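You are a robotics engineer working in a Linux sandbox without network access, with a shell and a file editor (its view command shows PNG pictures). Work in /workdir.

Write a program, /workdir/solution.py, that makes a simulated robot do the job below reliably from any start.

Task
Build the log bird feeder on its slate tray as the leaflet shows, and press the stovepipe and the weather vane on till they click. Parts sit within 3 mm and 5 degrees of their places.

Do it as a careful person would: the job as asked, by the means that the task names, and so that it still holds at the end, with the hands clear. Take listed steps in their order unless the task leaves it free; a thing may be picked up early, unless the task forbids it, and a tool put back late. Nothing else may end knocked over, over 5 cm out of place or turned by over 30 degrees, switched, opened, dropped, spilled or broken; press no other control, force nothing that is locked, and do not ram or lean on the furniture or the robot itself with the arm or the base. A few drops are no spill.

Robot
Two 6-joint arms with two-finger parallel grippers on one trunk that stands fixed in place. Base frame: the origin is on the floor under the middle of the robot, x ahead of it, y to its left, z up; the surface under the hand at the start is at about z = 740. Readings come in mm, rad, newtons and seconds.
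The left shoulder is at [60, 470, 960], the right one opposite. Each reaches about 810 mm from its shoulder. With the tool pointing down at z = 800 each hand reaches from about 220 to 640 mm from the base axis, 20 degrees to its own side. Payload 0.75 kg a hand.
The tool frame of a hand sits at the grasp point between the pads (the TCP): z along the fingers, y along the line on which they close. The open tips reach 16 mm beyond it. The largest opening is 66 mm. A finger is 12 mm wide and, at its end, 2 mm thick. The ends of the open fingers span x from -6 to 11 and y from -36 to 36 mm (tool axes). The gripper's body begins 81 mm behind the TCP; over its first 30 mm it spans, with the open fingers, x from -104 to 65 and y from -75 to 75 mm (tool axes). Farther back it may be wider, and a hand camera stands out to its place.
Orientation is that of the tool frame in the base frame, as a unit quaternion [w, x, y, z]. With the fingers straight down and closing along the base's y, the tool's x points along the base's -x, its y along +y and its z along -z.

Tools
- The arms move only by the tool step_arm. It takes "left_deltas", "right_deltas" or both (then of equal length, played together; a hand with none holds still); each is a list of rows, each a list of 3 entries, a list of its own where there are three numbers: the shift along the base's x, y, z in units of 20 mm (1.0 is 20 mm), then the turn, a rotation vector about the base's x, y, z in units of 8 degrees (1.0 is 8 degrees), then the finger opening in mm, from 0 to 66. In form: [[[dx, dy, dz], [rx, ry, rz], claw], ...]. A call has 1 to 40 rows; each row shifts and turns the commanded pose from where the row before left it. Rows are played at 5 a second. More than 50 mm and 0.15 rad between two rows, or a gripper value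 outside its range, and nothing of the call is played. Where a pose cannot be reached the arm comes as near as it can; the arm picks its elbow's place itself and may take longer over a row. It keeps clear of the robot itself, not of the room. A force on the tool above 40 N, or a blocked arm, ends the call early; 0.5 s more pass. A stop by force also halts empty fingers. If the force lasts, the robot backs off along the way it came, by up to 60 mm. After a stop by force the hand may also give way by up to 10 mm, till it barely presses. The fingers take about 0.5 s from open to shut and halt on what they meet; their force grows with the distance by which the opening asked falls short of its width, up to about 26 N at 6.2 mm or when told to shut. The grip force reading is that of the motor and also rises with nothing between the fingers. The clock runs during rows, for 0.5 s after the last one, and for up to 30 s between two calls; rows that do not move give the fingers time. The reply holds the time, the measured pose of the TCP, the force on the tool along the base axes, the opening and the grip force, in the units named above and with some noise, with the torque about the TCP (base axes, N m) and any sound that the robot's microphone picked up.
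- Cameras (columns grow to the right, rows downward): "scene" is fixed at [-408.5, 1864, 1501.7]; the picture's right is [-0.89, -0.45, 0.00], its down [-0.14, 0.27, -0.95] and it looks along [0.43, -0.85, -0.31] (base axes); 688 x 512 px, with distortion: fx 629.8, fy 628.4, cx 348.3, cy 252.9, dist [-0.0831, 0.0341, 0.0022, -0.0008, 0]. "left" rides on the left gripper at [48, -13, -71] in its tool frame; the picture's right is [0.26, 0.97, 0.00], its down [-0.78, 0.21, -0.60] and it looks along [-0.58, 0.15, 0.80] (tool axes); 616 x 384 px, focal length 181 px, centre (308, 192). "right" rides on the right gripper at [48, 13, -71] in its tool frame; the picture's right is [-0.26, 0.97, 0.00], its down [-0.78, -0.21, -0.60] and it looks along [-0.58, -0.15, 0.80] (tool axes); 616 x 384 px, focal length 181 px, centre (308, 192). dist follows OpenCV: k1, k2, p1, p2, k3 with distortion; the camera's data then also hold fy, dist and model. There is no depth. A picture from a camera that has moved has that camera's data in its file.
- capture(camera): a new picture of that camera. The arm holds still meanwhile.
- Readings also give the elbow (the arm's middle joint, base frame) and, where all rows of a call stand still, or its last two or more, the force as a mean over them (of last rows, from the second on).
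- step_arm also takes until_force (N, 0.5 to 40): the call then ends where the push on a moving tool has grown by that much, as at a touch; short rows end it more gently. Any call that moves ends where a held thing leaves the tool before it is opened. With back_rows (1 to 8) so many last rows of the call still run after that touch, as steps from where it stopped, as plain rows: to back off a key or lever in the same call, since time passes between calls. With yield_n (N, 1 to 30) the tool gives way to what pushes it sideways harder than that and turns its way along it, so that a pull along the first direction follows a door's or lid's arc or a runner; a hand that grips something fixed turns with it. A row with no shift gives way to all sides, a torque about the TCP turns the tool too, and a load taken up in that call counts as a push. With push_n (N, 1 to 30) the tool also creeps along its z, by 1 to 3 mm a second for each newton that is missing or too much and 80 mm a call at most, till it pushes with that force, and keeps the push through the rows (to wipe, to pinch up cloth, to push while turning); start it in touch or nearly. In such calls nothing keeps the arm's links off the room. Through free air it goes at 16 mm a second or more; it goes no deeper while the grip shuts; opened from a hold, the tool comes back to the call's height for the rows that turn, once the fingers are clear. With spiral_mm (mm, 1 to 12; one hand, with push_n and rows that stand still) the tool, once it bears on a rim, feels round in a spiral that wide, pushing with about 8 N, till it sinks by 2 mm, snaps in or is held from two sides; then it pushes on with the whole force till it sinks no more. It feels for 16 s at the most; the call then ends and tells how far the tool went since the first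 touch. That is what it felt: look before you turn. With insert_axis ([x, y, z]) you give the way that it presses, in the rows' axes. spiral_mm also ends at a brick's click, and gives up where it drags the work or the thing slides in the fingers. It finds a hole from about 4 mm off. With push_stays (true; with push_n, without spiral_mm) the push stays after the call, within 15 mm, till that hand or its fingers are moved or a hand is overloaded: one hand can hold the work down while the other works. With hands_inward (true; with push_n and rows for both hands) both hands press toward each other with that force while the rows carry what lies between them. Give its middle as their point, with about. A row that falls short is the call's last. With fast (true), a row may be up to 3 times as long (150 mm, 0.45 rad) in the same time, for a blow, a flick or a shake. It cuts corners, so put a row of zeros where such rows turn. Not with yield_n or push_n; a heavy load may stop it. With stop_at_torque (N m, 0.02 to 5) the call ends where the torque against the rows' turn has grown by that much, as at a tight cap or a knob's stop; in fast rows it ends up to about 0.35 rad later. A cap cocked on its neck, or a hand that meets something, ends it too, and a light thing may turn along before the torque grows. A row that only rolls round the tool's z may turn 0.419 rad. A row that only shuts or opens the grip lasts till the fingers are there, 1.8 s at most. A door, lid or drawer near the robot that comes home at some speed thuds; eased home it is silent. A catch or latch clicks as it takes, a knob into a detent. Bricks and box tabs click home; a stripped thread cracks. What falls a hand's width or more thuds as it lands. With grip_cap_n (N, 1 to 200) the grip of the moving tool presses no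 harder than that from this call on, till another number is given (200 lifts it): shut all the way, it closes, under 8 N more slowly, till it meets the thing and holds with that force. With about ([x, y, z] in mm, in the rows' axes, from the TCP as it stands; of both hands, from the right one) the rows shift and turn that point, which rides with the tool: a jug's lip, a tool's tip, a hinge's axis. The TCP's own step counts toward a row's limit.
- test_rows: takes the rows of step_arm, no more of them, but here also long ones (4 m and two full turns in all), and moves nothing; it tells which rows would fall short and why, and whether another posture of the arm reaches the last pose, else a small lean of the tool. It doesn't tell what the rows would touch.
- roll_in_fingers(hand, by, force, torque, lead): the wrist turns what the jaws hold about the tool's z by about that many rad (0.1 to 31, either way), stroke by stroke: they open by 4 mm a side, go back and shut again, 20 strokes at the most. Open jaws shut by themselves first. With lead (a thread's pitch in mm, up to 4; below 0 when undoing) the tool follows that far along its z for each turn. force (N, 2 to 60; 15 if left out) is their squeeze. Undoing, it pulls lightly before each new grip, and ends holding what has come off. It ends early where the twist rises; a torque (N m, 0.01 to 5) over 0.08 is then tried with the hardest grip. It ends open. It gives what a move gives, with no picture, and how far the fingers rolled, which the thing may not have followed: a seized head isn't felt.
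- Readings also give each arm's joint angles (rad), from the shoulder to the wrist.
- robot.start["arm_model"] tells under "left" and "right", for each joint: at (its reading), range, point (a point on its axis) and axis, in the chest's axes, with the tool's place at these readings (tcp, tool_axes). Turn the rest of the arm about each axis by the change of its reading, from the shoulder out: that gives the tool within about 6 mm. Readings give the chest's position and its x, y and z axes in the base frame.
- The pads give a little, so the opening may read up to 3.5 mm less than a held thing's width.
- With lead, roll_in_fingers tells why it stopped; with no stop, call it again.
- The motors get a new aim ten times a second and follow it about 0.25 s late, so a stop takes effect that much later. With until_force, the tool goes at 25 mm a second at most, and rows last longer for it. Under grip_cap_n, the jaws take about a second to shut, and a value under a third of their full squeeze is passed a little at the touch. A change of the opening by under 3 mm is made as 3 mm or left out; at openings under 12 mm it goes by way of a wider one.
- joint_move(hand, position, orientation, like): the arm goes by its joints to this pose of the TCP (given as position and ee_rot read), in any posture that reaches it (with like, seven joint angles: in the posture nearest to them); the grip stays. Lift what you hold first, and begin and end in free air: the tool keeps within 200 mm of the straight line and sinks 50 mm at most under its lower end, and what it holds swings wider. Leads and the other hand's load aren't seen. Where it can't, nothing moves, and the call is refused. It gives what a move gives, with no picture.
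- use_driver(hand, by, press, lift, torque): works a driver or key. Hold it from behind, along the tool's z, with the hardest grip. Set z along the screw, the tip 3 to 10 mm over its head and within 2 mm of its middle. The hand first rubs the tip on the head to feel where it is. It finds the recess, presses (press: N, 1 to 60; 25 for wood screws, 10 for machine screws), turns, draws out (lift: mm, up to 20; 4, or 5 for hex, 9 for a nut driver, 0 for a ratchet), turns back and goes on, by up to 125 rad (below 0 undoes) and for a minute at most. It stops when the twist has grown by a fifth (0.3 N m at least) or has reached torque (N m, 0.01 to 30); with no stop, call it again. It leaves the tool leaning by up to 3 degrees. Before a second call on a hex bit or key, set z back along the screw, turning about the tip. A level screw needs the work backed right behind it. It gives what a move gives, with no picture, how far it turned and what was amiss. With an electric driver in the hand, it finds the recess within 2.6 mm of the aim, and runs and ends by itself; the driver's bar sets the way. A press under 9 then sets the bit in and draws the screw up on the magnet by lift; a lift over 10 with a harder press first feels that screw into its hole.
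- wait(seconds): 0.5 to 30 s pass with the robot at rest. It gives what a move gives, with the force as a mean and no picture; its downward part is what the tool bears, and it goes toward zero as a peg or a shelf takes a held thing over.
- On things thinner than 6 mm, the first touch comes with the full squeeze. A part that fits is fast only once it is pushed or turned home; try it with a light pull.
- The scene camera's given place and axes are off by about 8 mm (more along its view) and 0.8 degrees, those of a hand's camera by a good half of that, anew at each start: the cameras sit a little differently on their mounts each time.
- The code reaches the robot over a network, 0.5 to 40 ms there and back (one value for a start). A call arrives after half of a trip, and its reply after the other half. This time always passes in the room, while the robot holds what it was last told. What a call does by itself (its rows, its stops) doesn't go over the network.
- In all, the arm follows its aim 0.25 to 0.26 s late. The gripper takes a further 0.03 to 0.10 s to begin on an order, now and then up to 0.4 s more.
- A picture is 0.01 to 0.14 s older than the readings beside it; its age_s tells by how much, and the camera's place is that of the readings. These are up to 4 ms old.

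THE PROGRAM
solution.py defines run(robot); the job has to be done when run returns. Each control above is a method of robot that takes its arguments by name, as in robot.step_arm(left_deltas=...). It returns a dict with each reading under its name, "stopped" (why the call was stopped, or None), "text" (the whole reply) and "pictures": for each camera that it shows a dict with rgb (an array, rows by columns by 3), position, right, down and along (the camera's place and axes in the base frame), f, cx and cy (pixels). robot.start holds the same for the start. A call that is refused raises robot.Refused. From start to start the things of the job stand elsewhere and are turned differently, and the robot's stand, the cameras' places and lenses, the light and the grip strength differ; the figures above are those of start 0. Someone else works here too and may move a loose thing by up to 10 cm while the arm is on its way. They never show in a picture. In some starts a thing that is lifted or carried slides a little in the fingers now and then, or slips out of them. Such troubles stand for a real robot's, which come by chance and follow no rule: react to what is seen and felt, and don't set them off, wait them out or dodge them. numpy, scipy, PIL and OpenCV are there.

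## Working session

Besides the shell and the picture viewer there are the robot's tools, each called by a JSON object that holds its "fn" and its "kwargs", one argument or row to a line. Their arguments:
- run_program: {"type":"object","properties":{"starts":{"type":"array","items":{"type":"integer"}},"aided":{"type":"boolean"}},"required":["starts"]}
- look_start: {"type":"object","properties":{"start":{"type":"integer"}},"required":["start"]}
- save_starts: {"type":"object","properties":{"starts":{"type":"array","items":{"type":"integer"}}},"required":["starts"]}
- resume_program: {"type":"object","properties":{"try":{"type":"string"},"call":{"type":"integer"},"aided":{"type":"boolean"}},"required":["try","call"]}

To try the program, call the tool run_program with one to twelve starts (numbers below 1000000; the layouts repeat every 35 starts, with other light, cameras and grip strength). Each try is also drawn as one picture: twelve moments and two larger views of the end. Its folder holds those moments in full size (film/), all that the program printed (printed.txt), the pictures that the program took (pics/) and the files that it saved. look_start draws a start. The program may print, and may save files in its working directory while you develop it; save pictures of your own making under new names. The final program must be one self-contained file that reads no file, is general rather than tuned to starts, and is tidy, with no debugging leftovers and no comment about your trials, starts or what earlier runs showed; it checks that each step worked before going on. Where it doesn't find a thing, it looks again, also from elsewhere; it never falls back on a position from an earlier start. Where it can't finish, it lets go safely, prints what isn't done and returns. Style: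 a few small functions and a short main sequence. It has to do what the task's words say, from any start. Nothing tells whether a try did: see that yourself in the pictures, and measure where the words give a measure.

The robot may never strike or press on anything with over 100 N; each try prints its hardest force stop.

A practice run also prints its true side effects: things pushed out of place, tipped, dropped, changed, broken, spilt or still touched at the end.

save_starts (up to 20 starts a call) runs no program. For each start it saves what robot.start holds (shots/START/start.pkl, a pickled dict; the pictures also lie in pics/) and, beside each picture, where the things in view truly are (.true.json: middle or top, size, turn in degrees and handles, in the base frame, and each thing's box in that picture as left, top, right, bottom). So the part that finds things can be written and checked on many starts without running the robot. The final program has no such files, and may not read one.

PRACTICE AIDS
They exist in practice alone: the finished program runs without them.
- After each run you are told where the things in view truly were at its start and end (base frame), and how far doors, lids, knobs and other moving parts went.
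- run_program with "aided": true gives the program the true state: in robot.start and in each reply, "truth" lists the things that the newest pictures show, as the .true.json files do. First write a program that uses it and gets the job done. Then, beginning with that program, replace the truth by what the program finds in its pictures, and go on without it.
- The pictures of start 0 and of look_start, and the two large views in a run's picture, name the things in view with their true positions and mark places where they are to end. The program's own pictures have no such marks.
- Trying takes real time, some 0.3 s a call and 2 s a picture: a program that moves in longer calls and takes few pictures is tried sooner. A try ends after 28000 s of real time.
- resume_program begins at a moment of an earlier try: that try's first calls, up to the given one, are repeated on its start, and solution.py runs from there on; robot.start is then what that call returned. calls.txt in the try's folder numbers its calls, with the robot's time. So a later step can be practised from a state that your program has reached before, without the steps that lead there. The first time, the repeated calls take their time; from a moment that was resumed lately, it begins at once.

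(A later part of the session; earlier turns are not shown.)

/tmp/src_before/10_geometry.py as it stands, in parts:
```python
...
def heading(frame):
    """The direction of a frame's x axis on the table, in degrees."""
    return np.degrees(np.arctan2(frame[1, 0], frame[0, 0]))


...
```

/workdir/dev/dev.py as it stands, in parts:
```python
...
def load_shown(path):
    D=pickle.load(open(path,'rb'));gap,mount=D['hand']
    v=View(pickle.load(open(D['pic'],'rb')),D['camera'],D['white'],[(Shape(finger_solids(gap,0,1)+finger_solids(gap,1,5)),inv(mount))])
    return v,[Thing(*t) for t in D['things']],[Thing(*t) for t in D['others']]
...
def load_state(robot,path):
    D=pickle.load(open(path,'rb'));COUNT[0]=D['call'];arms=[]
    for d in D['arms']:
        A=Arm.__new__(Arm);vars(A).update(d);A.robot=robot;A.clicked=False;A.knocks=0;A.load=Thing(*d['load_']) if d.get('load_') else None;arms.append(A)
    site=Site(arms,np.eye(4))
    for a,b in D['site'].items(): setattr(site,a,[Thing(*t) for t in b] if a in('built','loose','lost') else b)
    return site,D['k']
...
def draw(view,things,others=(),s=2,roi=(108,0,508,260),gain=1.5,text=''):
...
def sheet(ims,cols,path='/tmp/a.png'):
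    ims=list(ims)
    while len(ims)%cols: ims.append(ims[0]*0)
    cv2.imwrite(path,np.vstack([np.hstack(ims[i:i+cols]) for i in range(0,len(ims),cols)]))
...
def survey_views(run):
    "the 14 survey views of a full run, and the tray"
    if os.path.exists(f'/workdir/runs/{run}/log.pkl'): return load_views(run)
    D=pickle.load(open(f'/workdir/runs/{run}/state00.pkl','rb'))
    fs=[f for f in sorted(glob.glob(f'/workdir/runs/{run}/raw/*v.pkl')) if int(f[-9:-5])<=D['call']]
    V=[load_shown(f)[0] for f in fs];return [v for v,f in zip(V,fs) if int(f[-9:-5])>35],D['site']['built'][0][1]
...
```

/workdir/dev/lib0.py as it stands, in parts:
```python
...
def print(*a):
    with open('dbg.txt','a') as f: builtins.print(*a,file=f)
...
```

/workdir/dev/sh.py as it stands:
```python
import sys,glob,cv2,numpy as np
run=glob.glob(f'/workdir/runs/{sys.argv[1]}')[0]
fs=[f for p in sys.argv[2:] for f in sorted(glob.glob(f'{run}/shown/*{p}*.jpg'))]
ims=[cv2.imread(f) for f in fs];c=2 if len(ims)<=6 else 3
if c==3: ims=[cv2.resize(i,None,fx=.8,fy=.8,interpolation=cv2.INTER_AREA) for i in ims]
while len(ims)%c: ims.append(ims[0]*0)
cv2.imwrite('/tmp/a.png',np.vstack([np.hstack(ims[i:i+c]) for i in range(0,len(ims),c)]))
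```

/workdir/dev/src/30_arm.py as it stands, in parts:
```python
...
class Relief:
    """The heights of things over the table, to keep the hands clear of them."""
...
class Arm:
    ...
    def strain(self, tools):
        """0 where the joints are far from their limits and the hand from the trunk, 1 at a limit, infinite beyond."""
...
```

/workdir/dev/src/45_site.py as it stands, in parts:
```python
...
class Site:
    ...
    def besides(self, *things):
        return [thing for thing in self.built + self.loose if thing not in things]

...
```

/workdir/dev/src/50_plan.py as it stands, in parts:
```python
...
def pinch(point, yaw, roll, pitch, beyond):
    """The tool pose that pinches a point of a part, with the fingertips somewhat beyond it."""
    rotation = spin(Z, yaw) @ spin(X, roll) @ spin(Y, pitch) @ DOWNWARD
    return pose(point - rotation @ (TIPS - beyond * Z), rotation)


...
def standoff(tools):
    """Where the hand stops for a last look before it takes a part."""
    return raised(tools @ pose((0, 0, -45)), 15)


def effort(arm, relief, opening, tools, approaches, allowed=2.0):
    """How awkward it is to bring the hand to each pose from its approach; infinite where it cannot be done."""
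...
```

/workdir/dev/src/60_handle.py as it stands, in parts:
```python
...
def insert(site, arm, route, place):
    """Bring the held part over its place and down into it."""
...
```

```bash
cd /workdir; cat dev/src/25_search.py dev/src/20_vision.py
```

```text
# ---------------------------------------------------------------- searching

GRID = np.arange(0, 1000, 2.0), np.arange(-900, 900, 2.0)
SIDEWAYS, UPWARD = (2, 4, 8, 14, 24), (-2, 0, 6, 13, 22)  # five margins of clearance, from tight to wide


class Thing:
    """A shape somewhere in the room."""

    def __init__(self, name, frame):
        self.name, self.shape, self.frame = name, SHAPES[name], frame

    def __iter__(self):
        return iter((self.shape, self.frame))

    @property
    def heart(self):
        return moved(self.frame, self.shape.middles[0])

    def holds(self, points, margin):
        local = moved(inv(self.frame), points)
        return np.all((local > self.shape.low - margin) & (local < self.shape.high + margin), axis=-1)

    def at(self, frame):
        return Thing(self.name, frame)

    @cached_property
    def stamp(self):
        """The thing's window in the grid, and its heights there as widened by each margin."""
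        corners = moved(self.frame, self.shape.corners)
        rows, columns = (slice(*np.searchsorted(axis, (c.min() - 28, c.max() + 28))) for axis, c in zip(GRID, corners.T))
        heights = from_above(self, GRID[0][rows], GRID[1][columns])[0].astype(np.float32)
        discs = (cv2.getStructuringElement(cv2.MORPH_ELLIPSE, (radius + 1,) * 2) for radius in SIDEWAYS)
        return np.s_[:, rows, columns], np.array([cv2.dilate(heights, kernel) for kernel in discs])


def resting(name, rotation=np.eye(3)):
    """The pose of a part that lies on the table, with its first solid over the origin."""
    x, y, _ = rotation @ SHAPES[name].middles[0]
    return pose((-x, -y, TABLE - (SHAPES[name].corners @ rotation[2]).min()), rotation)


def way_of(thing):
    """Which of its ways of resting a part is nearest to."""
    return np.argmax([rotation[2] @ thing.frame[2, :3] for rotation in RESTS[thing.name]])


def from_above(thing, xs, ys):
    """The heights and materials of a thing over a grid."""
    eye = np.array([xs.mean() + 0.01, ys.mean() + 0.02, 20000])
    rays = np.stack(np.meshgrid(xs, ys, [TABLE], indexing='ij'), axis=-1).reshape(-1, 3) - eye
    depth, material = thing.shape.hit(moved(inv(thing.frame), eye), rays @ thing.frame[:3, :3])
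    return (eye[2] + (TABLE - eye[2]) * depth.clip(0, 1)).reshape(len(xs), -1), material.reshape(len(xs), -1)


@cache
def pattern(name, way):
    """Points with their materials and weights: on a resting part as seen from above, and on a ring around it."""
    thing = Thing(name, resting(name, RESTS[name][way]))
    xs, ys = (np.arange(c.min() - 14, c.max() + 14) for c in moved(thing.frame, thing.shape.corners).T[:2])
    height, material = from_above(thing, xs, ys)
    covered = material != MATERIAL['table']
    away, nearest = distance_transform_edt(~covered, return_indices=True)
    height, material = height[tuple(nearest)], material[tuple(nearest)]
    main = np.isin(material, np.flatnonzero(np.bincount(material[covered]) > 0.035 * covered.sum()))
    groups = []
    for mask, count in ((distance_transform_edt(covered) > 2.5, 60), ((away > 7) & (away < 11), 40)):
        i, j = np.random.default_rng(0).permutation(np.argwhere(mask & main))[:count].T
        weights = np.bincount(material[i, j])[material[i, j]] ** -0.5
        groups.append((np.column_stack([xs[i], ys[j], height[i, j]]), material[i, j], weights / weights.sum()))
    return groups


def seeds_of(view, model, others, centre, reach, tumbled):
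    """Points at which a picture has a part's colour: on the table, and for a tumbled part also on top of other things."""
    span, eye, own = np.arange(-reach, reach + 1, 7 if model.name in ('tray', 'roof') else 3.5), view.camera[:3, 3], model.shape.materials[0]
    seeds = np.stack(np.meshgrid(centre[0] + span, centre[1] + span, model.heart[2:]), axis=-1).reshape(-1, 3)
    on_table = (seeds[:, 0] > 205) & (seeds[:, 0] < (900 if model.name == 'leaflet' else 815)) & (abs(seeds[:, 1]) < 640)
    seeds = seeds[on_table & (view.suits(own, view.cells(seeds)) > 0.4)]
    distance, (depth, material, which) = (seeds - eye) @ view.camera[:3, 2], view.cast(view.pixels(seeds), others)
    bearers = [index for index, other in enumerate(others) if tumbled and other.name != 'leaflet']
    aloft = np.isin(which, bearers) & (material != own)
    lifted = eye + (seeds - eye)[aloft] * ((depth - seeds[:, 2] + TABLE) / distance)[aloft, None]
    return np.vstack([seeds[(depth > distance - 5) & ~aloft], lifted])


def guesses(view, name, way, others, centre, reach, tumbled=False):
    """Likely places of a part in a picture near a centre, as (score, thing), each also turned end for end."""
    model, reversible = Thing(name, resting(name, RESTS[name][way])), name in REVERSIBLE and way == 0
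    seeds = seeds_of(view, model, others, centre, reach, tumbled)
    if len(seeds) < 3:
        return []
    yaws, scores, offsets = np.arange(0, 180 if reversible else 360, 10), [], seeds - model.heart
    (core, stuff, weights), (ring, rim, shares) = pattern(name, way)
    for yaw in yaws:
        inside, around = (view.cells(offsets[:, None] + points @ spin(Z, yaw).T) for points in (core, ring))
        inside, alike, bare = view.suits(stuff, inside), view.suits(rim, around), view.suits(MATERIAL['table'], around)
        scores.append(inside.clip(0) @ weights / np.maximum((inside >= 0) @ weights, 0.8)
                      - (alike + 0.3 * (1 - bare)) * (alike >= 0) @ shares / np.maximum((alike >= 0) @ shares, 0.3))
    scores, result = np.array(scores), []

    def best_of(table):
        turned, seed = np.unravel_index(table.argmax(), table.shape)
        result.append((table.max(), Thing(name, pose(offsets[seed], spin(Z, yaws[turned])) @ model.frame)))
        return yaws[turned], result[-1][1].holds(seeds, 8)
    while scores.max() > (0.15 if tumbled else 0.3) and len(result) < 12:
        yaw, covered = best_of(scores)
        if not reversible:
            best_of(scores * covered * (abs((yaws - yaw) % 360 - 180) < 35)[:, None])
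        scores[:, covered] = 0
    return result


def agreement(view, thing, others):
    """How well the pixels that a thing should cover suit it, and which share of it is in sight."""
    corners = view.pixels(moved(thing.frame, thing.shape.corners)).clip(-300, 900)
    pixels = corners.min(axis=0) + np.ptp(corners, axis=0) * np.random.default_rng(0).random((900, 2))
    pixels = pixels[view.cast(pixels, [thing], hand=False)[1] != MATERIAL['table']]
    shown = pixels[view.inside(pixels)]
    _, material, which = view.cast(shown, [thing, *others])
    suits = view.suits(material, (shown + 0.5).astype(int) @ (1, view.rgb.shape[1]))
    suits, material = suits[(which == 0) & (suits >= 0)], material[(which == 0) & (suits >= 0)]
    if len(suits) < 5:
        return 0.0, 0.0
    means = np.bincount(material, suits)[material] / np.bincount(material)[material]
    return np.exp(np.log(0.05 + 0.95 * means).mean()), len(suits) / len(pixels)


def bareness(view, thing, others):
    """How much of the table is seen on the worst side of a thing, unless known things hide it."""
    way = way_of(thing)
    ring = moved(thing.frame @ inv(resting(thing.name, RESTS[thing.name][way])), pattern(thing.name, way)[1][0])
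    ring[:, 2] = TABLE
    bare = view.suits(MATERIAL['table'], view.cells(ring))
    bare[(bare < 0) | (view.cast(view.pixels(ring), [thing, *others])[2] >= 0)] = 1
    sides = (ring - thing.heart)[:, :2] @ [[1, 1, 0, -1], [0, 1, 1, 1]] > 0
    return min(bare[half].mean() for half in np.hstack([sides, ~sides]).T)


def doubles(thing):
    """A lying part and the poses that are easily taken for its own: slid along itself, or turned about."""
    if thing.name == 'perch':
        return [thing.at(thing.frame @ pose((slide, 0, 0))) for slide in (0, 7, -7, 14, -14)]
    if 'log' in thing.name:
        now = np.degrees(np.arctan2(*thing.frame[2, 1:3])) * (abs(thing.frame[2, 0]) < 0.7)
        rests = sorted((0, 45, -45, 90), key=lambda rest: abs((rest - now + 90) % 180 - 90))
        return [thing.at(thing.frame @ pose(rotation=spin(X, rest - now))) for rest in rests]
    if thing.name == 'vane':
        axis, yaws = (Z, (0, 20, -20, 40, -40)) if thing.frame[2, 2] > 0.7 else (Y, (0, 15, -15))
        return [thing.at(thing.frame @ pose(rotation=spin(axis, yaw) @ spin(Z, roll))) for roll in (0, 180) for yaw in yaws]
    middle = pose(moved(thing.frame, (thing.shape.low + thing.shape.high) / 2))
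    yaws = {'pipe': (0, 20, -20, 180, 160, 200), 'roof': (0, 180)}.get(thing.name, (0,))
    return [thing.at(middle @ pose(rotation=spin(Z, yaw)) @ inv(middle) @ thing.frame) for yaw in yaws]


def snap(view, starts, others, spread, reaches, pivot=None):
    """Of several starts, the one that can be moved best onto its outline in a picture, as (share found, thing).

    The notch of a log is easily taken for its end, so a log that fits poorly is also tried slid along.
    """
    def snapped(start, steps, handicap):
        motion, share = align(view, [start], others, pose(start.heart) if pivot is None else pivot, spread, steps)
        return share - handicap, start.at(motion @ start.frame)
    found, seen = max((snapped(start, reaches, 0.04 * bool(index)) for index, start in enumerate(starts)), key=merit)
    slid = [seen.at(seen.frame @ pose((slide, 0, 0))) for slide in (9, -9) if 'log' in seen.name and 0.35 < found < 0.85]
    return max([(found, seen)] + [snapped(start, reaches[-3:], 0.04) for start in slid], key=merit)


def fit(view, starts, others, spread, reaches, pivot=None):
    """A thing snapped to a picture and judged by outline and colours, as (quality, thing)."""
    found, seen = snap(view, starts, others, spread, reaches, pivot)
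    return found * agreement(view, seen, others)[0], seen


def snap_loose(view, part, others, reaches, tumbled):
    """A loose part on its outline in a picture, lying flat or, if it may have tumbled, propped up; as (share found, thing)."""
    flat = snap(view, doubles(part), others, (5, 5, 2, 0.6, 0.6, 7), reaches)
    if not tumbled or flat[0] > 0.75:
        return flat
    found, seen = snap(view, doubles(part), others, (8, 8, 10, 10, 10, 10), (20, 12, 8, 4, 2, 2))
    sunk = moved(seen.frame, seen.shape.corners)[:, 2].min() < TABLE - 6
    return max(flat, (found - 0.1 - sunk, seen), key=merit)


def taken(point, things, margin=6):
    """Whether one of the things fills the room at a point; the tray does so only up to its slate."""
    return any(thing.holds(point, margin) and (thing.name != 'tray' or point[2] < thing.heart[2] + 3) for thing in things)


def find(views, name, others, count=1, centre=None, reach=300, tumbled=False):
    """The best fits of a part in pictures, as (quality, thing)."""
    leads = [(score, thing, view) for view in views for way in range(len(RESTS[name])) for score, thing in
             guesses(view, name, way, others, view.camera[:3, 3] if centre is None else centre, reach, tumbled)]
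    fits, tried = [], []
    for _, thing, view in sorted(leads, key=merit, reverse=True):
        tries = [seer for seer, heart in tried if norm(thing.heart - heart) < 30]
        if len(tried) > 4 * count + 14 or len(tries) > (5 if count < 4 else 2) or tries.count(view) > 1 or taken(thing.heart, others):
            continue
        tried.append((view, thing.heart))
        found, thing = snap_loose(view, thing, others, (8, 4, 2, 2), tumbled)
        witnesses = [view] + sorted(views, key=lambda other: norm(other.camera[:3, 3] - thing.heart))[:4] * (len(views) > 1)
        suits, shares = np.transpose([agreement(other, thing, others) for other in witnesses])
        if name in ('perch', 'pipe', 'vane'):
            found *= min(1, 0.15 + 1.25 * bareness(view, thing, others))
        found *= 1 - 0.2 * (moved(thing.frame, thing.shape.corners)[:, 2].min() > TABLE + 20)
        fits.append((found * np.average(suits, weights=shares ** 2 + 1e-6) * (0.7 + 0.3 * shares[0]), thing))
    result = []
    for quality, thing in sorted(fits, key=merit, reverse=True):
        if quality > 0.2 and not taken(thing.heart, [*others, *(other for _, other in result)]):
            result.append((quality, thing))
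    return result[:count]
# ---------------------------------------------------------------- seeing

class View:
    """One picture of a hand camera, with the camera's pose as far as it is known."""

    def __init__(self, picture, camera, white, hand=()):
        self.rgb = cv2.GaussianBlur(picture['rgb'].astype(np.float32), (0, 0), 0.6)
        self.camera, self.white, self.hand = camera, white, hand
        self.focal, self.centre = picture['f'], np.array([picture['cx'], picture['cy']]) - 0.5

    def pixels(self, points):
        local = moved(inv(self.camera), points)
        return self.centre + self.focal * local[..., :2] / np.maximum(local[..., 2:], 1.0)

    def rays(self, pixels):
        flat = (pixels - self.centre) / self.focal
        return np.concatenate([flat, np.ones_like(flat[..., :1])], axis=-1) @ self.camera[:3, :3].T

    def on_level(self, pixels, height):
        rays, eye = self.rays(pixels), self.camera[:3, 3]
        return eye + rays * (height - eye[2]) / np.minimum(rays[..., 2:], -1e-3)

    def inside(self, pixels, margin=3):
        return np.all((pixels > margin) & (pixels < np.array(self.rgb.shape[1::-1]) - 1 - margin), axis=-1)

    def colours(self, pixels):
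        return cv2.remap(self.rgb, pixels.astype(np.float32), None, cv2.INTER_CUBIC, borderMode=cv2.BORDER_REPLICATE)

    def likeness(self, colours, material):
        """From 0 to 1: how well colours suit a material, judged against the table's colour."""
        red, green, blue = np.moveaxis(np.log((np.maximum(colours, 0) + 4) / (self.white + 4)), -1, 0)
        seen = np.stack([red - green, blue - green, green], axis=-1)
        beyond = np.maximum(PALETTE[material, :, 0] - seen, seen - PALETTE[material, :, 1]).clip(0)
        return np.exp(-0.5 * np.sum((beyond / (0.05, 0.05, 0.2)) ** 2, axis=-1))

    @cached_property
    def layers(self):
        """The likeness of every pixel to every material, in hundredths; -1 where the hand or the picture's rim is."""
        height, width = self.rgb.shape[:2]
        layers = np.stack([self.likeness(self.rgb, material).astype(np.float32) for material in MATERIAL.values()])
        green, table = self.rgb[..., 1].clip(0, 255), layers[MATERIAL['table']]
        window = 2 * int(25 * self.focal / (self.camera[2, 3] - TABLE)) + 1
        around = np.maximum(cv2.medianBlur(green.astype(np.uint8), window),
                            cv2.blur(green * table, (window, window)) / cv2.blur(table, (window, window)).clip(0.6))
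        brightness = np.log((green + 4) / (around + 4))
        layers[MATERIAL['birch']] *= (brightness / 0.1 - 0.5).clip(0, 1)
        layers[MATERIAL['iron']] *= (-brightness / 0.25 - 0.8).clip(0, 1)
        coarse = np.stack(np.meshgrid(np.arange(2, width, 4), np.arange(2, height, 4)), axis=-1)
        hand = np.isfinite(self.cast(coarse.reshape(-1, 2), [])[0]).reshape(coarse.shape[:2]).astype(np.uint8)
        layers[:, cv2.resize(cv2.dilate(hand, np.ones((3, 3))), (width, height)) > 0] = -1
        layers[:, [0, -1]] = layers[:, :, [0, -1]] = -1
        return (100 * layers).astype(np.int8).reshape(len(layers), -1)

    def suits(self, materials, cells):
        return self.layers[materials, cells] * np.float32(0.01)

    def cells(self, points):
        """Where points are seen, as indices into the layers."""
        height, width = self.rgb.shape[:2]
        x, y, z = (self.camera[:3, :3].T @ (points - self.camera[:3, 3]).reshape(-1, 3).T).astype(np.float32)
        scale = np.float32(self.focal) / np.maximum(z, 1)
        columns, rows = (x * scale + float(self.centre[0] + 0.5)).clip(0, width - 1), (y * scale + float(self.centre[1] + 0.5)).clip(0, height - 1)
        return (rows.astype(int) * width + columns.astype(int)).reshape(points.shape[:-1])

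    def cast(self, pixels, things, hand=True):
        """For each pixel: the depth, material and index of the first of the things (or the hand) on its ray."""
        rays, eye = self.rays(pixels), self.camera[:3, 3]
        depth, material, which = np.full(len(rays), np.inf), np.zeros(len(rays), int), np.full(len(rays), -1)
        for index, (shape, frame) in enumerate([*things, *((s, self.camera @ f) for s, f in self.hand if hand)]):
            there, stuff = shape.hit((eye - frame[:3, 3]) @ frame[:3, :3], rays @ frame[:3, :3])
            nearer = there < depth
            depth[nearer], material[nearer], which[nearer] = there[nearer], stuff[nearer], index
        return depth, material, which


def outline(view, shape, frame, spacing):
    """Points on the silhouettes of a shape's solids, with their outward normals in the picture and materials."""
    eye = moved(inv(frame), view.camera[:3, 3])
    ends = shape.corners[shape.ends]
    facing = np.einsum('ijk,ik->ij', shape.sides, eye - ends[:, 0]) > 0
    edges = np.flatnonzero(facing[:, 0] != facing[:, 1])
    length = norm(np.diff(view.pixels(moved(frame, ends[edges])), axis=1)[:, 0], axis=1)
    count = np.ceil(length.clip(0.1, 400) / spacing).astype(int)
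    share = ((np.arange(count.sum()) - np.repeat(np.cumsum(count) - count, count) + 0.5) / np.repeat(count, count))[:, None]
    weight = np.repeat(np.minimum(length / count / spacing, 1), count)
    edges = np.repeat(edges, count)
    start, end, owner = ends[edges, 0], ends[edges, 1], shape.owners[edges]
    across = np.cross(start - eye, end - eye)
    across *= -np.sign(np.sum(across * (shape.middles[owner] - eye), axis=1, keepdims=True))
    normals = unit((across @ frame[:3, :3].T @ view.camera[:3, :3])[:, :2])
    return moved(frame, start + share * (end - start)), normals, shape.materials[owner], weight, shape.ends[edges], share


def visible_edges(view, things, others, spacing):
    """The outline points of things at which the picture should show a change of material."""
    parts = [outline(view, shape, frame, spacing) for shape, frame in things]
    owner = np.repeat(np.arange(len(parts)), [len(part[0]) for part in parts])
    points, normals, inner, weight, ends, share = (np.concatenate(column) for column in zip(*parts))
    pixels, distance = view.pixels(points), moved(inv(view.camera), points)[:, 2]
    keep = view.inside(pixels) & (distance > 15)
    points, normals, inner, weight, owner, pixels, distance, ends, share = (
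        array[keep] for array in (points, normals, inner, weight, owner, pixels, distance, ends, share))
    probes = np.concatenate([pixels + normals * step for step in (-1.0, 0.15, 2.0)])
    depth, material, which = (array.reshape(3, -1) for array in view.cast(probes, [*things, *others]))
    outer = material[2]
    keep = (which[0] == owner) & (material[0] == inner) & (depth[1] > distance - 0.8) & (material[1] == outer)
    keep &= (outer != inner) & (outer != MATERIAL['finger'])
    return points[keep], normals[keep], inner[keep], outer[keep], weight[keep], owner[keep], ends[keep], share[keep]


def edge_strengths(view, pixels, normals, inner, outer, reach):
    """Along each normal: where the picture has edges, and how well each suits the two materials."""
    steps = np.arange(-reach - 2.0, reach + 2.1, 0.5)
    line = pixels[:, None] + normals[:, None] * steps[:, None]
    along = normals[:, None, ::-1] * (1, -1)
    colours = (view.colours(line + 0.7 * along) + view.colours(line - 0.7 * along)) / 2
    slope = norm(colours[:, 2:] - colours[:, :-2], axis=2)
    before, here, after = slope[:, 2:-4], slope[:, 3:-3], slope[:, 4:-2]
    peak = (here > before) & (here >= after)
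    offsets = steps[4:-4] + np.where(peak, 0.25 * (after - before) / (2 * here - before - after + 1e-6), 0)
    within, without = colours[:, 1:-7], colours[:, 7:-1]
    suits = view.likeness(within, inner[:, None]) * (0.25 + 0.75 * view.likeness(without, outer[:, None]))
    contrast = (here / (norm(colours[:, 4:-4], axis=2) + 50)) ** 2
    dark = np.isin(inner, [MATERIAL[name] for name in ('black', 'iron', 'finger')])
    expected = np.where(dark & (outer == MATERIAL['table']), 0.3, 0.05)[:, None]
    return offsets, peak * suits * contrast / (contrast + expected ** 2)


def align(view, things, others, pivot, spread, reaches=(8, 4, 2, 2), spacing=3.0):
    """Move things as one body till their outlines lie on the picture's edges.

    The motion is about the frame pivot; spread gives its expected size along and about that frame's axes
    (mm, degrees). A seventh unknown is by how many pixels blur widens the outline. Returns the motion and
    the share of the outline that was found, with all its directions counting alike and holes counting extra.
    """
    stiffness = np.diag(1 / np.concatenate([spread[:3], np.radians(spread[3:]), [0.4]]) ** 2)
    twist, motion = np.zeros(7), np.eye(4)
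    for reach in reaches:
        points, normals, inner, outer, weight, *_ = visible_edges(
            view, [(shape, motion @ frame) for shape, frame in things], others, spacing * (1 + (reach > 4)))
        if len(points) < 8:
            return motion, 0.0
        pixels, local = view.pixels(points), moved(inv(motion @ pivot), points)
        offsets, strength = edge_strengths(view, pixels, normals, inner, outer, reach)
        rows = np.arange(len(points))
        for width in np.geomspace(reach, max(reach / 5, 0.7), 6):
            seen = moved(inv(view.camera) @ motion @ pivot, local)
            error = offsets - twist[6] - np.sum((view.pixels(moved(motion @ pivot, local)) - pixels) * normals, axis=1)[:, None]
            trust = strength / (1 + (error / width) ** 2) ** 2
            best = trust.argmax(axis=1)
            error, trust = error[rows, best], trust[rows, best] * weight
            pull = np.column_stack([normals, -np.sum(normals * seen[:, :2], axis=1) / seen[:, 2]])
            pull = pull * view.focal / seen[:, 2:] @ view.camera[:3, :3].T @ pivot[:3, :3]
            jacobian = np.hstack([pull, np.cross(local @ turn(twist[3:6]).T, pull), np.ones((len(pull), 1))])
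            weighted = jacobian.T * trust / width ** 2
            twist += np.linalg.solve(weighted @ jacobian + stiffness, weighted @ error - stiffness @ twist)
            motion = pivot @ pose(twist[:3], turn(twist[3:6])) @ inv(pivot)
    rarity = weight / (10 * (normals @ normals.T - 0.9).clip(0) @ weight + 3)
    found, rim = (strength[rows, best] > 0.12) & (abs(error) < 1.2), inner == MATERIAL['hole']
    return motion, np.average(found, weights=rarity) + 0.15 * found[rim].sum() / (rim.sum() + 3)
```

```bash
cd /workdir; python dev/sh.py 040_start1026 0086_pick 0098_pick 0108_pick 0320_pick; ls runs/040_start1026/; cat dev/dev.py dev/sim.py
```

```text
calls.txt
dbg.txt
film
film.png
pics
printed.txt
raw
shown
solution.py
state00.pkl
state01.pkl
trace.pkl
import pickle,sys,glob,time,builtins,os
for _f in sorted(glob.glob('/workdir/dev/src/*.py')): exec(compile(open(_f).read(),_f,'exec'))
np.set_printoptions(precision=2,suppress=True,linewidth=220)
LOG=[]
COUNT=[0];SHOWN=[0]
def _s(x):
    if isinstance(x,np.ndarray): return '['+' '.join('%.1f'%v for v in x.ravel())+']'
    if isinstance(x,(float,np.floating)): return '%.2f'%x
    if isinstance(x,(list,tuple)): return '('+' '.join(map(_s,x))+')'
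    return str(x)
def dbg(*a):
    with open('dbg.txt','a') as f: builtins.print(*map(_s,a),file=f)
def show(text,view,things,others=()):
    if not os.path.exists('dbg.txt') or os.getcwd()=='/workdir': return
    os.makedirs('shown',exist_ok=True);SHOWN[0]+=1;tag=f'{COUNT[0]:04d}_{text.split()[0]}'
    cv2.imwrite(f'shown/{tag}.jpg',draw(view,things,others,s=1.25,roi=(48,0,568,330),text=f'{COUNT[0]} {things[-1].name if things else ""} {text}'))
    pickle.dump(dict(pic=view.picture_file,camera=view.camera,white=view.white,hand=view.hand_args,things=[(t.name,t.frame) for t in things],others=[(t.name,t.frame) for t in others]),open(f'shown/{tag}.pkl','wb'))
class Counting:
    def __init__(s,robot): s.r=robot;s.start=robot.start;s.Refused=robot.Refused
    def __getattr__(s,k):
        f=getattr(s.r,k)
        def g(**kw):
            COUNT[0]+=1;r=f(**kw)
            odd=[f'{k}={v}' for k,v in r.items() if not k.startswith(('left_','right_','chest','stops so far','stopped in')) and k not in('time','text','pictures','truth','taken') and 'joints allow' not in k and v is not None]
            if odd: dbg('      [%d]'%COUNT[0],' '.join(odd)[:300])
            if k=='capture':
                p=r['pictures'][kw['camera']];os.makedirs('raw',exist_ok=True);s.last=os.path.abspath(f'raw/{COUNT[0]:04d}.pkl');pickle.dump(p,open(s.last,'wb'))
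            return r
        return g
_look=Arm.look
def _look2(self):
    v=_look(self);v.picture_file=self.robot.last;v.hand_args=(self.gap,self.mount)
    pickle.dump(dict(pic=v.picture_file,camera=v.camera,white=v.white,hand=v.hand_args,side=self.side,read=self.read,things=[],others=[]),open(v.picture_file[:-4]+'v.pkl','wb'));return v
Arm.look=_look2
def load_shown(path):
    D=pickle.load(open(path,'rb'));gap,mount=D['hand']
    v=View(pickle.load(open(D['pic'],'rb')),D['camera'],D['white'],[(Shape(finger_solids(gap,0,1)+finger_solids(gap,1,5)),inv(mount))])
    return v,[Thing(*t) for t in D['things']],[Thing(*t) for t in D['others']]
def save_state(site,k):
    T=lambda L:[(t.name,t.frame) for t in L]
    pickle.dump(dict(call=COUNT[0],k=k,arms=[{a:b for a,b in vars(A).items() if a not in('robot','reply','load','load_','picture')}|{'load_':A.load and (A.load.name,A.load.frame)} for A in site.arms],site={a:T(b) if a in('built','loose','lost') else b for a,b in vars(site).items() if a not in('arms','tried')}),open(f'state{k:02d}.pkl','wb'))
def load_state(robot,path):
    D=pickle.load(open(path,'rb'));COUNT[0]=D['call'];arms=[]
    for d in D['arms']:
        A=Arm.__new__(Arm);vars(A).update(d);A.robot=robot;A.clicked=False;A.knocks=0;A.load=Thing(*d['load_']) if d.get('load_') else None;arms.append(A)
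    site=Site(arms,np.eye(4))
    for a,b in D['site'].items(): setattr(site,a,[Thing(*t) for t in b] if a in('built','loose','lost') else b)
    return site,D['k']
def dev_run(robot,state=None,upto=19,hook=None):
    robot=Counting(robot);t0=time.time();c0=time.process_time()
    site,k0=load_state(robot,state) if state else (get_ready(robot),0)
    try:
        if hook:
            save_state(site,k0);exec(open(os.path.dirname(__file__)+'/hooks.py').read(),globals());globals()[hook](site)
        for k,step in list(enumerate(leaflet_steps()))[k0:upto]:
            save_state(site,k);dbg('STEP',k,step[0],'call',COUNT[0],'t',round(time.time()-t0),'cpu',round(time.process_time()-c0))
            install(site)
        save_state(site,upto);dbg('END call',COUNT[0],'t',round(time.time()-t0),'cpu',round(time.process_time()-c0))
    except (Failure,Setback,robot.Refused) as e: dbg('FAILURE',e);print('FAILURE',e)
    if upto==19 and len(site.built)==20:
        for A in site.arms:
            v=site.look_at(A,moved(site.tray.frame,np.array([0,0,160.])),product((220,260,300),(0,),(35,20),(0,20,-20)))
            if v is not None and (tray:=site.sight(v,(0,0,160),[])) is not None:
                F=site.feeder(tray)
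                for j in (-3,-2,-1):
                    O=[t for t in F if t is not F[j]];q,seen=measure(v,F[j],O);dbg('  final',seen.name,q,misfit(seen.frame,F[j].frame))
                show('final',v,[seen],O)
    withdraw(site)
def draw(view,things,others=(),s=2,roi=(108,0,508,260),gain=1.5,text=''):
    im=cv2.resize(np.clip(view.rgb[...,::-1]*gain,0,255).astype(np.uint8),None,fx=s,fy=s,interpolation=cv2.INTER_CUBIC)
    if things:
      points,normals,inner,outer,weight,*_=visible_edges(view,things,others,3.0)
      px=view.pixels(points)
      if len(px):
        off,st=edge_strengths(view,px,normals,inner,outer,2)
        good=((st>0.12)&(abs(off)<1.2)).any(1)
        for p,g in zip(px,good): cv2.circle(im,tuple(((p+.5)*s*16-8).astype(int)),14,(0,255,0) if g else (255,0,255),-1,cv2.LINE_AA,4)
    im=np.ascontiguousarray(im[int(roi[1]*s):int(roi[3]*s),int(roi[0]*s):int(roi[2]*s)][::-1,::-1]);cv2.putText(im,text,(5,18),0,.55,(0,255,255),1,cv2.LINE_AA);return im
def sheet(ims,cols,path='/tmp/a.png'):
    ims=list(ims)
    while len(ims)%cols: ims.append(ims[0]*0)
    cv2.imwrite(path,np.vstack([np.hstack(ims[i:i+cols]) for i in range(0,len(ims),cols)]))
def white_of(p):
    v=View(p,camera_pose(p),None);px=np.stack(np.meshgrid(np.arange(0,616,3),np.arange(0,135,3)),-1)
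    P=v.on_level(px,740);m=(P[...,0]>290)&(P[...,0]<600)&(abs(P[...,1])<450)
    c=v.colours(px)[m];ch=np.log(c[:,0]+4)-np.log(c[:,2]+4)
    k=(abs(ch-0.28)<0.2)&(c[:,1]>np.percentile(c[:,1],40))
    return np.median(c[k],0)
def diff(a,b):
    "a relative to b, world axes"
    return np.r_[a[:3,3]-b[:3,3],np.degrees(turn_vector(a[:3,:3]@b[:3,:3].T))]
def rel(a,b):
    d=inv(b)@a;return np.r_[d[:3,3],np.degrees(turn_vector(d[:3,:3]))]
def truth_things(T):
    return [(t['name'].replace('birch ',''),pose(t['centre'][:2]+[746 if 'perch' in t['name'] else 752],spin(Z,t['yaw']))) for t in T if 'roof' not in t['name']]
def all_truth(s):
    import json;T={}
    for f in glob.glob(f'/workdir/shots/{s%35}/pics/*.true.json'):
        for t in json.load(open(f))['things']: T[t['name'],tuple(t['centre'])]=t
    return truth_things(T.values())
def load_views(run,survey=True):
    D=pickle.load(open(f'/workdir/runs/{run}/log.pkl','rb'));V=[]
    for l in D['log']:
        if survey is not None and bool(l.get('survey'))!=survey: continue
        off,mount,white=D['arms'][l['side']]
        fingers=Shape(finger_solids(l['gap'],0,1)+finger_solids(l['gap'],1,5))
        V.append(View(l['pic'],forward(l['side'],l['read']+off)@mount,white,[(fingers,inv(mount))]))
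    return V,D['tray']
def survey_views(run):
    "the 14 survey views of a full run, and the tray"
    if os.path.exists(f'/workdir/runs/{run}/log.pkl'): return load_views(run)
    D=pickle.load(open(f'/workdir/runs/{run}/state00.pkl','rb'))
    fs=[f for f in sorted(glob.glob(f'/workdir/runs/{run}/raw/*v.pkl')) if int(f[-9:-5])<=D['call']]
    V=[load_shown(f)[0] for f in fs];return [v for v,f in zip(V,fs) if int(f[-9:-5])>35],D['site']['built'][0][1]
_play=Arm.play
TRACE=[]
def _play2(self,*a,**k):
    try: _play(self,*a,**k)
    finally:
        r=self.reply;TRACE.append(dict(call=COUNT[0],side=self.side,aim=self.aim.copy(),read=self.read.copy(),wrench=np.r_[r[self.side+'_force'],r[self.side+'_ft_torque']],gap=self.gap))
        if len(TRACE)%5==0: pickle.dump(TRACE,open('trace.pkl','wb'))
Arm.play=_play2
import sys; sys.path.insert(0,'/workdir/dev')
import dev
from dev import *
from multiprocessing import Pool
G=vars(dev)
def fake_arm(side,rng):
    A=Arm.__new__(Arm);A.side=side;A.offsets=np.radians(rng.normal(0,1.0,6));A.mount=nominal_mount(side);A.load=None;A.parked=True;A.gap=66;return A
def one(arg):
    n,seed=arg
    rng=np.random.default_rng([n,seed]);L=[Thing(*t) for t in pickle.load(open(f'/workdir/dev/layout{n}.pkl','rb'))]
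    site=Site([fake_arm(s,rng) for s in SIGN],L[0].frame);site.loose=L[1:];out=[];t0=time.time();last=[''];notes=[]
    def dbg(*a):
        if a[0]=='   astray' and len(site.built)==1 and a[4]>a[3]+1 and not out: notes.append(f'{a[1]} {a[3]:.1f}->{a[4]:.1f}')
        if a[0]=='  start': last[0]=a[4][5:]+'/'+a[5][6:]
    G['dbg']=dbg
    def take(site,part,arm,grasp):
        site.tried.append((part.name,arm,grasp));site.loose.remove(part);arm.load=part.at(inv(grasp));out.append((part.name[0] if part.name!='pipe' else 'I') if part.name!='roof' else 'R')
        if float(last[0].split('/')[0])>8: out.append('['+last[0]+']')
        if seed and float(last[0].split('/')[1])<0: pass
    def set_down(site,arm,spot):
        arm_name=arm.load.name;site.loose.append(arm.load.at(spot));arm.load=None;out.append('^' if abs(spot[2,0])>.9 and 'log' in arm_name else '>')
    def let_go(site,arm): arm.load=None;out.append(' ')
    N=lambda *a:True
    def lose(thing): raise Failure('unreachable %s %s'%(thing.name,thing.heart.round()))
    def drag(site,log,arm,stance,shift):
        s=np.sign(moved(stance,TIPS)[0]);L=log.shape.high[0]-22
        p=moved(log.frame,s*L*X);q=moved(log.frame,-s*0.6*L*X)
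        for _ in range(10): p=p+shift/10;q=p+unit(q-p)*1.6*L
        d=unit(p-q)*s;site.loose[site.loose.index(log)]=log.at(pose(p-s*L*d,spin(Z,np.degrees(np.arctan2(d[1],d[0])))));out.append('D%.0f '%norm(shift))
    if len(sys.argv)>1 and seed>=100:
        for name,rot in (('long log',spin(X,90)),('short log',spin(X,90)),('long log',spin(X,45)),('red gable',spin(X,95.3))):
            i=rng.choice([i for i,t in enumerate(site.loose) if t.name==name]);t=site.loose[i];site.loose[i]=t.at(pose(t.heart*(1,1,0),spin(Z,heading(t.frame)))@resting(name,rot))
    G.update(drag=drag,take=take,set_down=set_down,let_go=let_go,insert=N,inspect=N,seat_perch=N,press_home=N);site.search=lambda names:None;site.lose=lose
    try:
        for name,*_ in leaflet_steps(): install(site)
    except Failure as e: out.append('FAIL '+str(e))
    return f'{n:2d} {time.time()-t0:3.0f}s '+''.join(out)+' | '+', '.join(notes)
if __name__=='__main__':
    ns=[int(a) for a in sys.argv[2:]] or sorted(int(f[19:-4]) for f in glob.glob('/workdir/dev/layout*.pkl'))
    with Pool(2) as p:
        for r in p.imap(one,[(n,int(sys.argv[1])) for n in ns]): print(r,flush=True)
```

View /tmp/a.png

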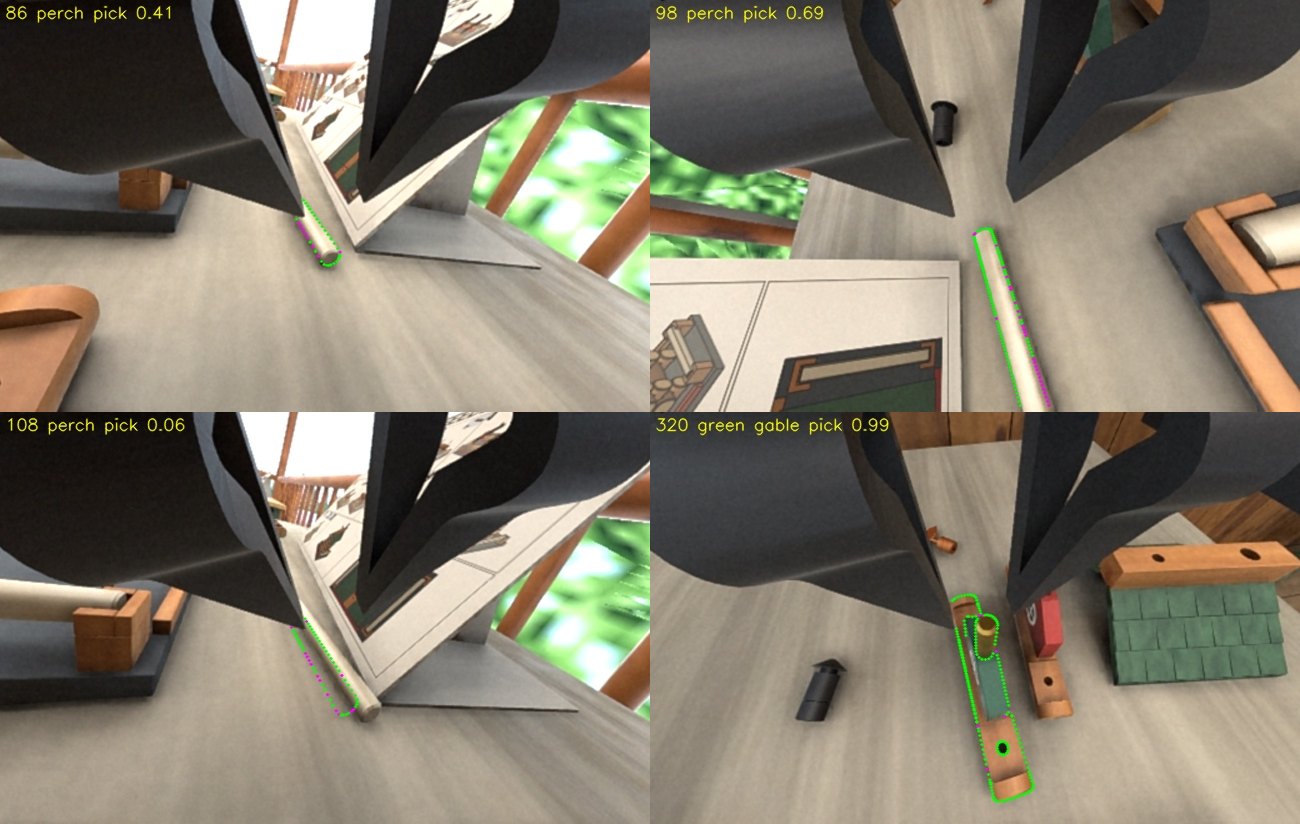

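```bash
cd /workdir; grep -v "settle\|sight\|thread" runs/040_start1026/dbg.txt | head -90; ls shots/11/pics
```

```text
mounts ([-0.7 6.4 -0.6 -0.7 -0.7 -0.6 -0.6 6.4] [3.1 3.1 3.1 3.2 3.2 3.3 3.2 3.1])
calibrated 14 [511.7 -1.5 754.0] -0.08 ([-1.4 0.6 -0.6 3.5 -1.6 -1.2] [0.3 0.3 -0.5 -0.7 -1.3 -1.0])
   search leaflet 14 ((0.66 (729.00 -9.00)))
   search roof 14 ((0.98 (391.00 -262.00)))
   search red gable 14 ((0.88 (517.00 -255.00)) (0.36 (447.00 377.00)))
   search green gable 14 ((0.86 (566.00 -224.00)) (0.38 (447.00 377.00)))
   search long log 14 ((1.12 (390.00 371.00)) (1.08 (447.00 377.00)) (1.08 (437.00 532.00)) (1.07 (508.00 369.00)) (1.07 (624.00 373.00)) (0.96 (564.00 403.00)) (0.57 (244.00 -559.00)))
   search short log 14 ((1.10 (560.00 204.00)) (1.10 (365.00 175.00)) (1.09 (434.00 248.00)) (1.06 (710.00 372.00)) (1.02 (324.00 71.00)) (0.90 (325.00 314.00)) (0.51 (244.00 -513.00)))
   search perch 14 ((0.77 (360.00 -41.00)) (0.49 (657.00 -76.00)) (0.27 (455.00 581.00)))
   search pipe 14 ((0.96 (684.00 -235.00)))
   search vane 14 ((0.84 (575.00 -372.00)) (0.23 (248.00 -626.00)))
STEP 0 perch call 64 t 953 cpu 91
  start perch [359.7 -40.7 745.7] right cost 0.0 grasp 0.0 direct
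    look 0.81 [1.1 -0.3 -0.6 0.0 0.1 -0.0]
    gap 10.80 [1.3 0.3 1.1 -0.0 -0.0 -0.1]
    load 0.94 [0.0 0.2 -0.9 -0.0 0.4 -0.1]
    load 1.00 [-0.3 0.2 -0.8 0.0 0.8 0.3]
    nudged -1 right [-1.9 -0.4 -1.0 -0.3 -0.0 0.2]
    perch [2.2 1.8]
STEP 1 perch call 84 t 1016 cpu 94
  start perch [656.6 -76.2 746.0] right cost 18.6 grasp 11.6 staged
    look 0.41 [0.8 -1.3 -0.0 -0.0 -0.0 -0.3]
    refound perch [689.3 34.9 745.9] 0.44
    lost perch [656.6 -76.2 746.0]
  SETBACK the perch is not where it was
    inspect 0.10 [-0.0 0.6 1.7 0.0 -0.1 0.1]
    hanging 0.08 [0.0 -0.1 2.8 0.2 -0.1 0.1]
    inspect 0.01 [0.0 -1.0 -1.5 0.0 0.0 -0.0]
    hanging 0.02 [0.3 -2.2 1.8 0.5 -3.1 -1.0]
   search perch 1 ((0.44 (656.00 -76.00)))
   search perch 1 ((0.55 (658.00 -73.00)))
  start perch [658.4 -73.3 745.8] right cost 17.8 grasp 10.2 staged
    look 0.69 [-2.6 -1.1 -2.0 0.0 0.1 0.8]
      [103] stopped=stopped in row 4 (right hand): the held thing left the tool; the commanded pose is now the measured one
  SETBACK stopped in row 4 (right hand): the held thing left the tool; the commanded pose is now the measured one
  start perch [659.7 -75.8 746.1] right cost 17.8 grasp 9.1 staged
    look 0.06 [7.3 -3.2 0.2 -0.0 -0.0 -1.7]
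    refound perch [693.5 36.2 746.7] 0.59
  SETBACK the perch is not where it was
  start perch [693.5 36.2 746.7] left cost inf grasp 0.0 direct
  start perch [693.5 36.2 746.7] left cost inf grasp 0.0 direct
  start perch [693.5 36.2 746.7] left cost inf grasp 0.0 direct
    lost perch [693.5 36.2 746.7]
  SETBACK no perch can be reached
    inspect 0.08 [-0.0 0.7 1.9 0.0 -0.1 0.0]
    hanging 0.07 [0.1 0.2 6.4 -0.2 -4.1 0.4]
    inspect 0.01 [0.0 -0.7 -0.9 0.0 -0.0 0.1]
    hanging 0.03 [1.5 -4.1 10.0 0.7 1.4 0.8]
   search perch 1 ((0.51 (676.00 -81.00)) (0.49 (680.00 -155.00)))
  start perch [676.2 -80.7 742.9] left cost inf grasp 0.0 direct
  start perch [676.2 -80.7 742.9] left cost inf grasp 0.0 direct
  start perch [676.2 -80.7 742.9] left cost inf grasp 0.0 direct
    lost perch [676.2 -80.7 742.9]
  SETBACK no perch can be reached
    inspect 0.00 [0.0 -0.2 0.7 0.0 0.1 0.1]
    hanging 0.01 [-0.0 -0.1 12.2 -0.0 0.6 0.0]
    inspect 0.00 [0.0 0.1 0.1 -0.0 0.0 -0.5]
    hanging 0.02 [0.0 0.2 11.5 0.0 1.7 -0.1]
   search perch 1 ((0.32 (671.00 -77.00)) (0.21 (544.00 118.00)))
   search perch 1 ((0.46 (674.00 -74.00)))
   search perch 14 ((0.34 (675.00 -80.00)) (0.23 (477.00 -207.00)))
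   search perch 14 ((0.40 (673.00 -72.00)) (0.21 (281.00 58.00)))
   search perch 14 ((0.35 (672.00 -74.00)) (0.36 (418.00 628.00)))
  start perch [418.5 628.4 746.4] left cost 0.0 grasp 0.0 direct
    look 0.09 [-10.7 10.0 7.0 0.1 -2.5 -0.8]
    refound perch [507.5 640.3 746.1] 0.30
    lost perch [418.5 628.4 746.4]
  SETBACK the perch is not where it was
    inspect 0.00 [-0.0 -0.1 0.2 0.0 -0.1 -0.1]
    hanging 0.01 [0.1 -0.1 5.0 0.0 -1.3 -0.1]
    inspect 0.00 [-0.0 -0.0 0.1 -0.0 0.0 -0.6]
    hanging 0.02 [0.1 0.3 11.6 0.1 1.6 -0.3]
   search perch 1 ((0.32 (563.00 641.00)))
   search perch 1 ((0.23 (485.00 415.00)) (0.22 (594.00 412.00)))
   search perch 14 ((0.34 (673.00 -72.00)) (0.28 (457.00 579.00)))
   search perch 14 ((0.39 (674.00 -70.00)))
   search perch 14 ((0.36 (674.00 -72.00)) (0.32 (418.00 628.00)))
  start perch [673.7 -72.0 746.0] left cost inf grasp 0.0 direct
  start perch [673.7 -72.0 746.0] right cost 16.9 grasp 10.2 staged
  start green gable [565.8 -224.3 751.9] right cost 7.1 grasp 0.0 staged
    look 0.99 [1.1 0.6 0.5 0.1 -0.1 -0.2]
    gap 10.80 [0.9 -0.0 -0.6 0.0 0.1 -0.1]
    load 1.04 [0.8 -0.4 1.0 0.0 0.7 0.2]
  stage [274.6 -108.6 751.8] 169.68
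    load 1.06 [0.2 0.3 -0.9 -0.2 -0.3 -0.3]
  start perch [673.7 -72.0 746.0] right cost 16.9 grasp 10.2 staged
    look 0.68 [-0.4 -0.5 -1.8 0.0 0.1 -0.5]
    gap 0.00 [2.0 1.9 -5.9 -0.3 0.4 0.0]
  SETBACK the fingers missed the perch
  start perch [674.2 -72.3 746.0] right cost 18.5 grasp 10.2 staged
000_left.json
000_left.png
000_left.true.json
000_right.json
000_right.png
000_right.true.json
000_scene.json
000_scene.png
000_scene.true.json
```

```bash
cd /workdir; cat > /tmp/t1.py <<'E'
import sys; sys.path.insert(0,'/workdir/dev')
from dev import *
site,k=load_state(None,'/workdir/runs/040_start1026/state01.pkl')
L=[t for t in site.loose if t.name=='leaflet'][0];P=[t for t in site.loose if t.name=='perch'][0]
print(L.frame[:3,3],heading(L.frame),P.heart,heading(P.frame))
ims=[]
for n in ('0086_pick','0098_pick'):
    v,T,O=load_shown(f'/workdir/runs/040_start1026/shown/{n}.pkl');ims.append(draw(v,[L],[],s=1.25,roi=(48,0,568,330)))
V,_=survey_views('040_start1026')
V=sorted(V,key=lambda v:norm(v.camera[:3,3]-L.heart))[:2]
for v in V: ims.append(draw(v,[L,P],[],s=1.25,roi=(48,0,568,330)))
sheet(ims,2)
arm=site.arms[1];relief=Relief(site.besides(P));rows=[]
for span,yaw,skew,roll,pitch in product((0,20,-20,35,-35,50,-50),(0,180),(0,15,-15,28,-28),(0,12,-12,18,-18,24,-24,30,-30,36,-36),PITCHES):
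    rows.append((span,yaw,skew,roll,pitch))
G=np.array([pinch((s,0,-2+abs(r)/10),y+k,r,p,2) for s,y,k,r,p in rows]);tools=P.frame@G
e=effort(arm,relief,24,tools,standoff(tools));rows=np.array(rows)
cost=abs(rows[:,0])/12+abs(rows[:,2])/5+abs(rows[:,3])/6+(rows[:,4]/45)**2
for i in np.argsort(e+cost)[:25]: print(rows[i],'%.1f %.1f'%(e[i],cost[i]),'%.2f'%arm.strain(tools[i]))
E
python /tmp/t1.py; rm -f dbg.txt; python - <<'E'
import json,glob
for f in glob.glob('/workdir/shots/11/pics/*.true.json'):
    for t in json.load(open(f))['things']:
        if 'perch' in t['name']: print(t)
E
ls -d runs/*_start11 runs/*_start46
```

```text
[703.54 -27.75 740.89] -7.31492696116431 [656.62 -76.2  746.  ] 97.40529688170037
[-35   0   0 -30 -12] 3.8 8.0 0.85
[-50   0   0 -30 -12] 3.2 9.2 0.64
[-35   0 -15 -24 -30] 3.2 10.4 0.63
[-35   0 -15 -24 -22] 4.0 10.2 0.91
[-50   0 -15 -18 -30] 3.6 10.6 0.91
[-20   0 -28 -18 -30] 3.6 10.7 0.99
[-50   0 -15 -24 -30] 2.8 11.6 0.50
[-20   0 -28 -24 -30] 3.1 11.7 0.65
[-35   0 -28 -24 -22] 3.1 12.8 0.96
[-50   0 -15 -30 -12] 3.7 12.2 0.83
[-50   0 -28 -24 -22] 3.4 14.0 0.71
[-50 180 -28 -30  30] inf 15.2 inf
[-50 180 -28 -30 -30] inf 15.2 inf
[-50 180 -28 -30  37] inf 15.4 inf
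[-50 180 -28 -30 -37] inf 15.4 inf
[-50 180 -28 -30  43] inf 15.7 inf
[-50 180 -28 -30 -43] inf 15.7 inf
[-50 180 -28 -30  49] inf 16.0 inf
[-50 180 -28 -30 -49] inf 16.0 inf
[-50 180 -28  30 -43] inf 15.7 inf
[-50 180 -28  30  49] inf 16.0 0.78
[-50 180 -28  30 -49] inf 16.0 inf
[-50 180 -28 -30   0] inf 14.8 inf
[-50 180 -28 -30  12] inf 14.8 inf
[-50 180 -28 -30 -12] inf 14.8 inf
{'name': 'birch perch', 'centre': [352.0, -39.0, 746.0], 'size': [116.0, 12.0, 12.0], 'yaw': -23.0, 'tilt': 0, 'foot_top_z': [740.0, 752.0], 'box': [379, 245, 404, 261]}
{'name': 'birch perch', 'centre': [651.0, -74.0, 746.0], 'size': [116.0, 12.0, 12.0], 'yaw': 97.0, 'tilt': 0, 'foot_top_z': [740.0, 752.0], 'box': [313, 224, 327, 240]}
{'name': 'birch perch', 'centre': [352.0, -39.0, 746.0], 'size': [116.0, 12.0, 12.0], 'yaw': -23.0, 'tilt': 0, 'foot_top_z': [740.0, 752.0], 'box': [316, 93, 335, 154]}
{'name': 'birch perch', 'centre': [651.0, -74.0, 746.0], 'size': [116.0, 12.0, 12.0], 'yaw': 97.0, 'tilt': 0, 'foot_top_z': [740.0, 752.0], 'box': [312, 220, 350, 234]}
{'name': 'birch perch', 'centre': [352.0, -39.0, 746.0], 'size': [116.0, 12.0, 12.0], 'yaw': -23.0, 'tilt': 0, 'foot_top_z': [740.0, 752.0], 'box': [178, 28, 205, 96]}
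{'name': 'birch perch', 'centre': [651.0, -74.0, 746.0], 'size': [116.0, 12.0, 12.0], 'yaw': 97.0, 'tilt': 0, 'foot_top_z': [740.0, 752.0]}
runs/033_start46ls: cannot access 'runs/*_start11': No such file or directory
```

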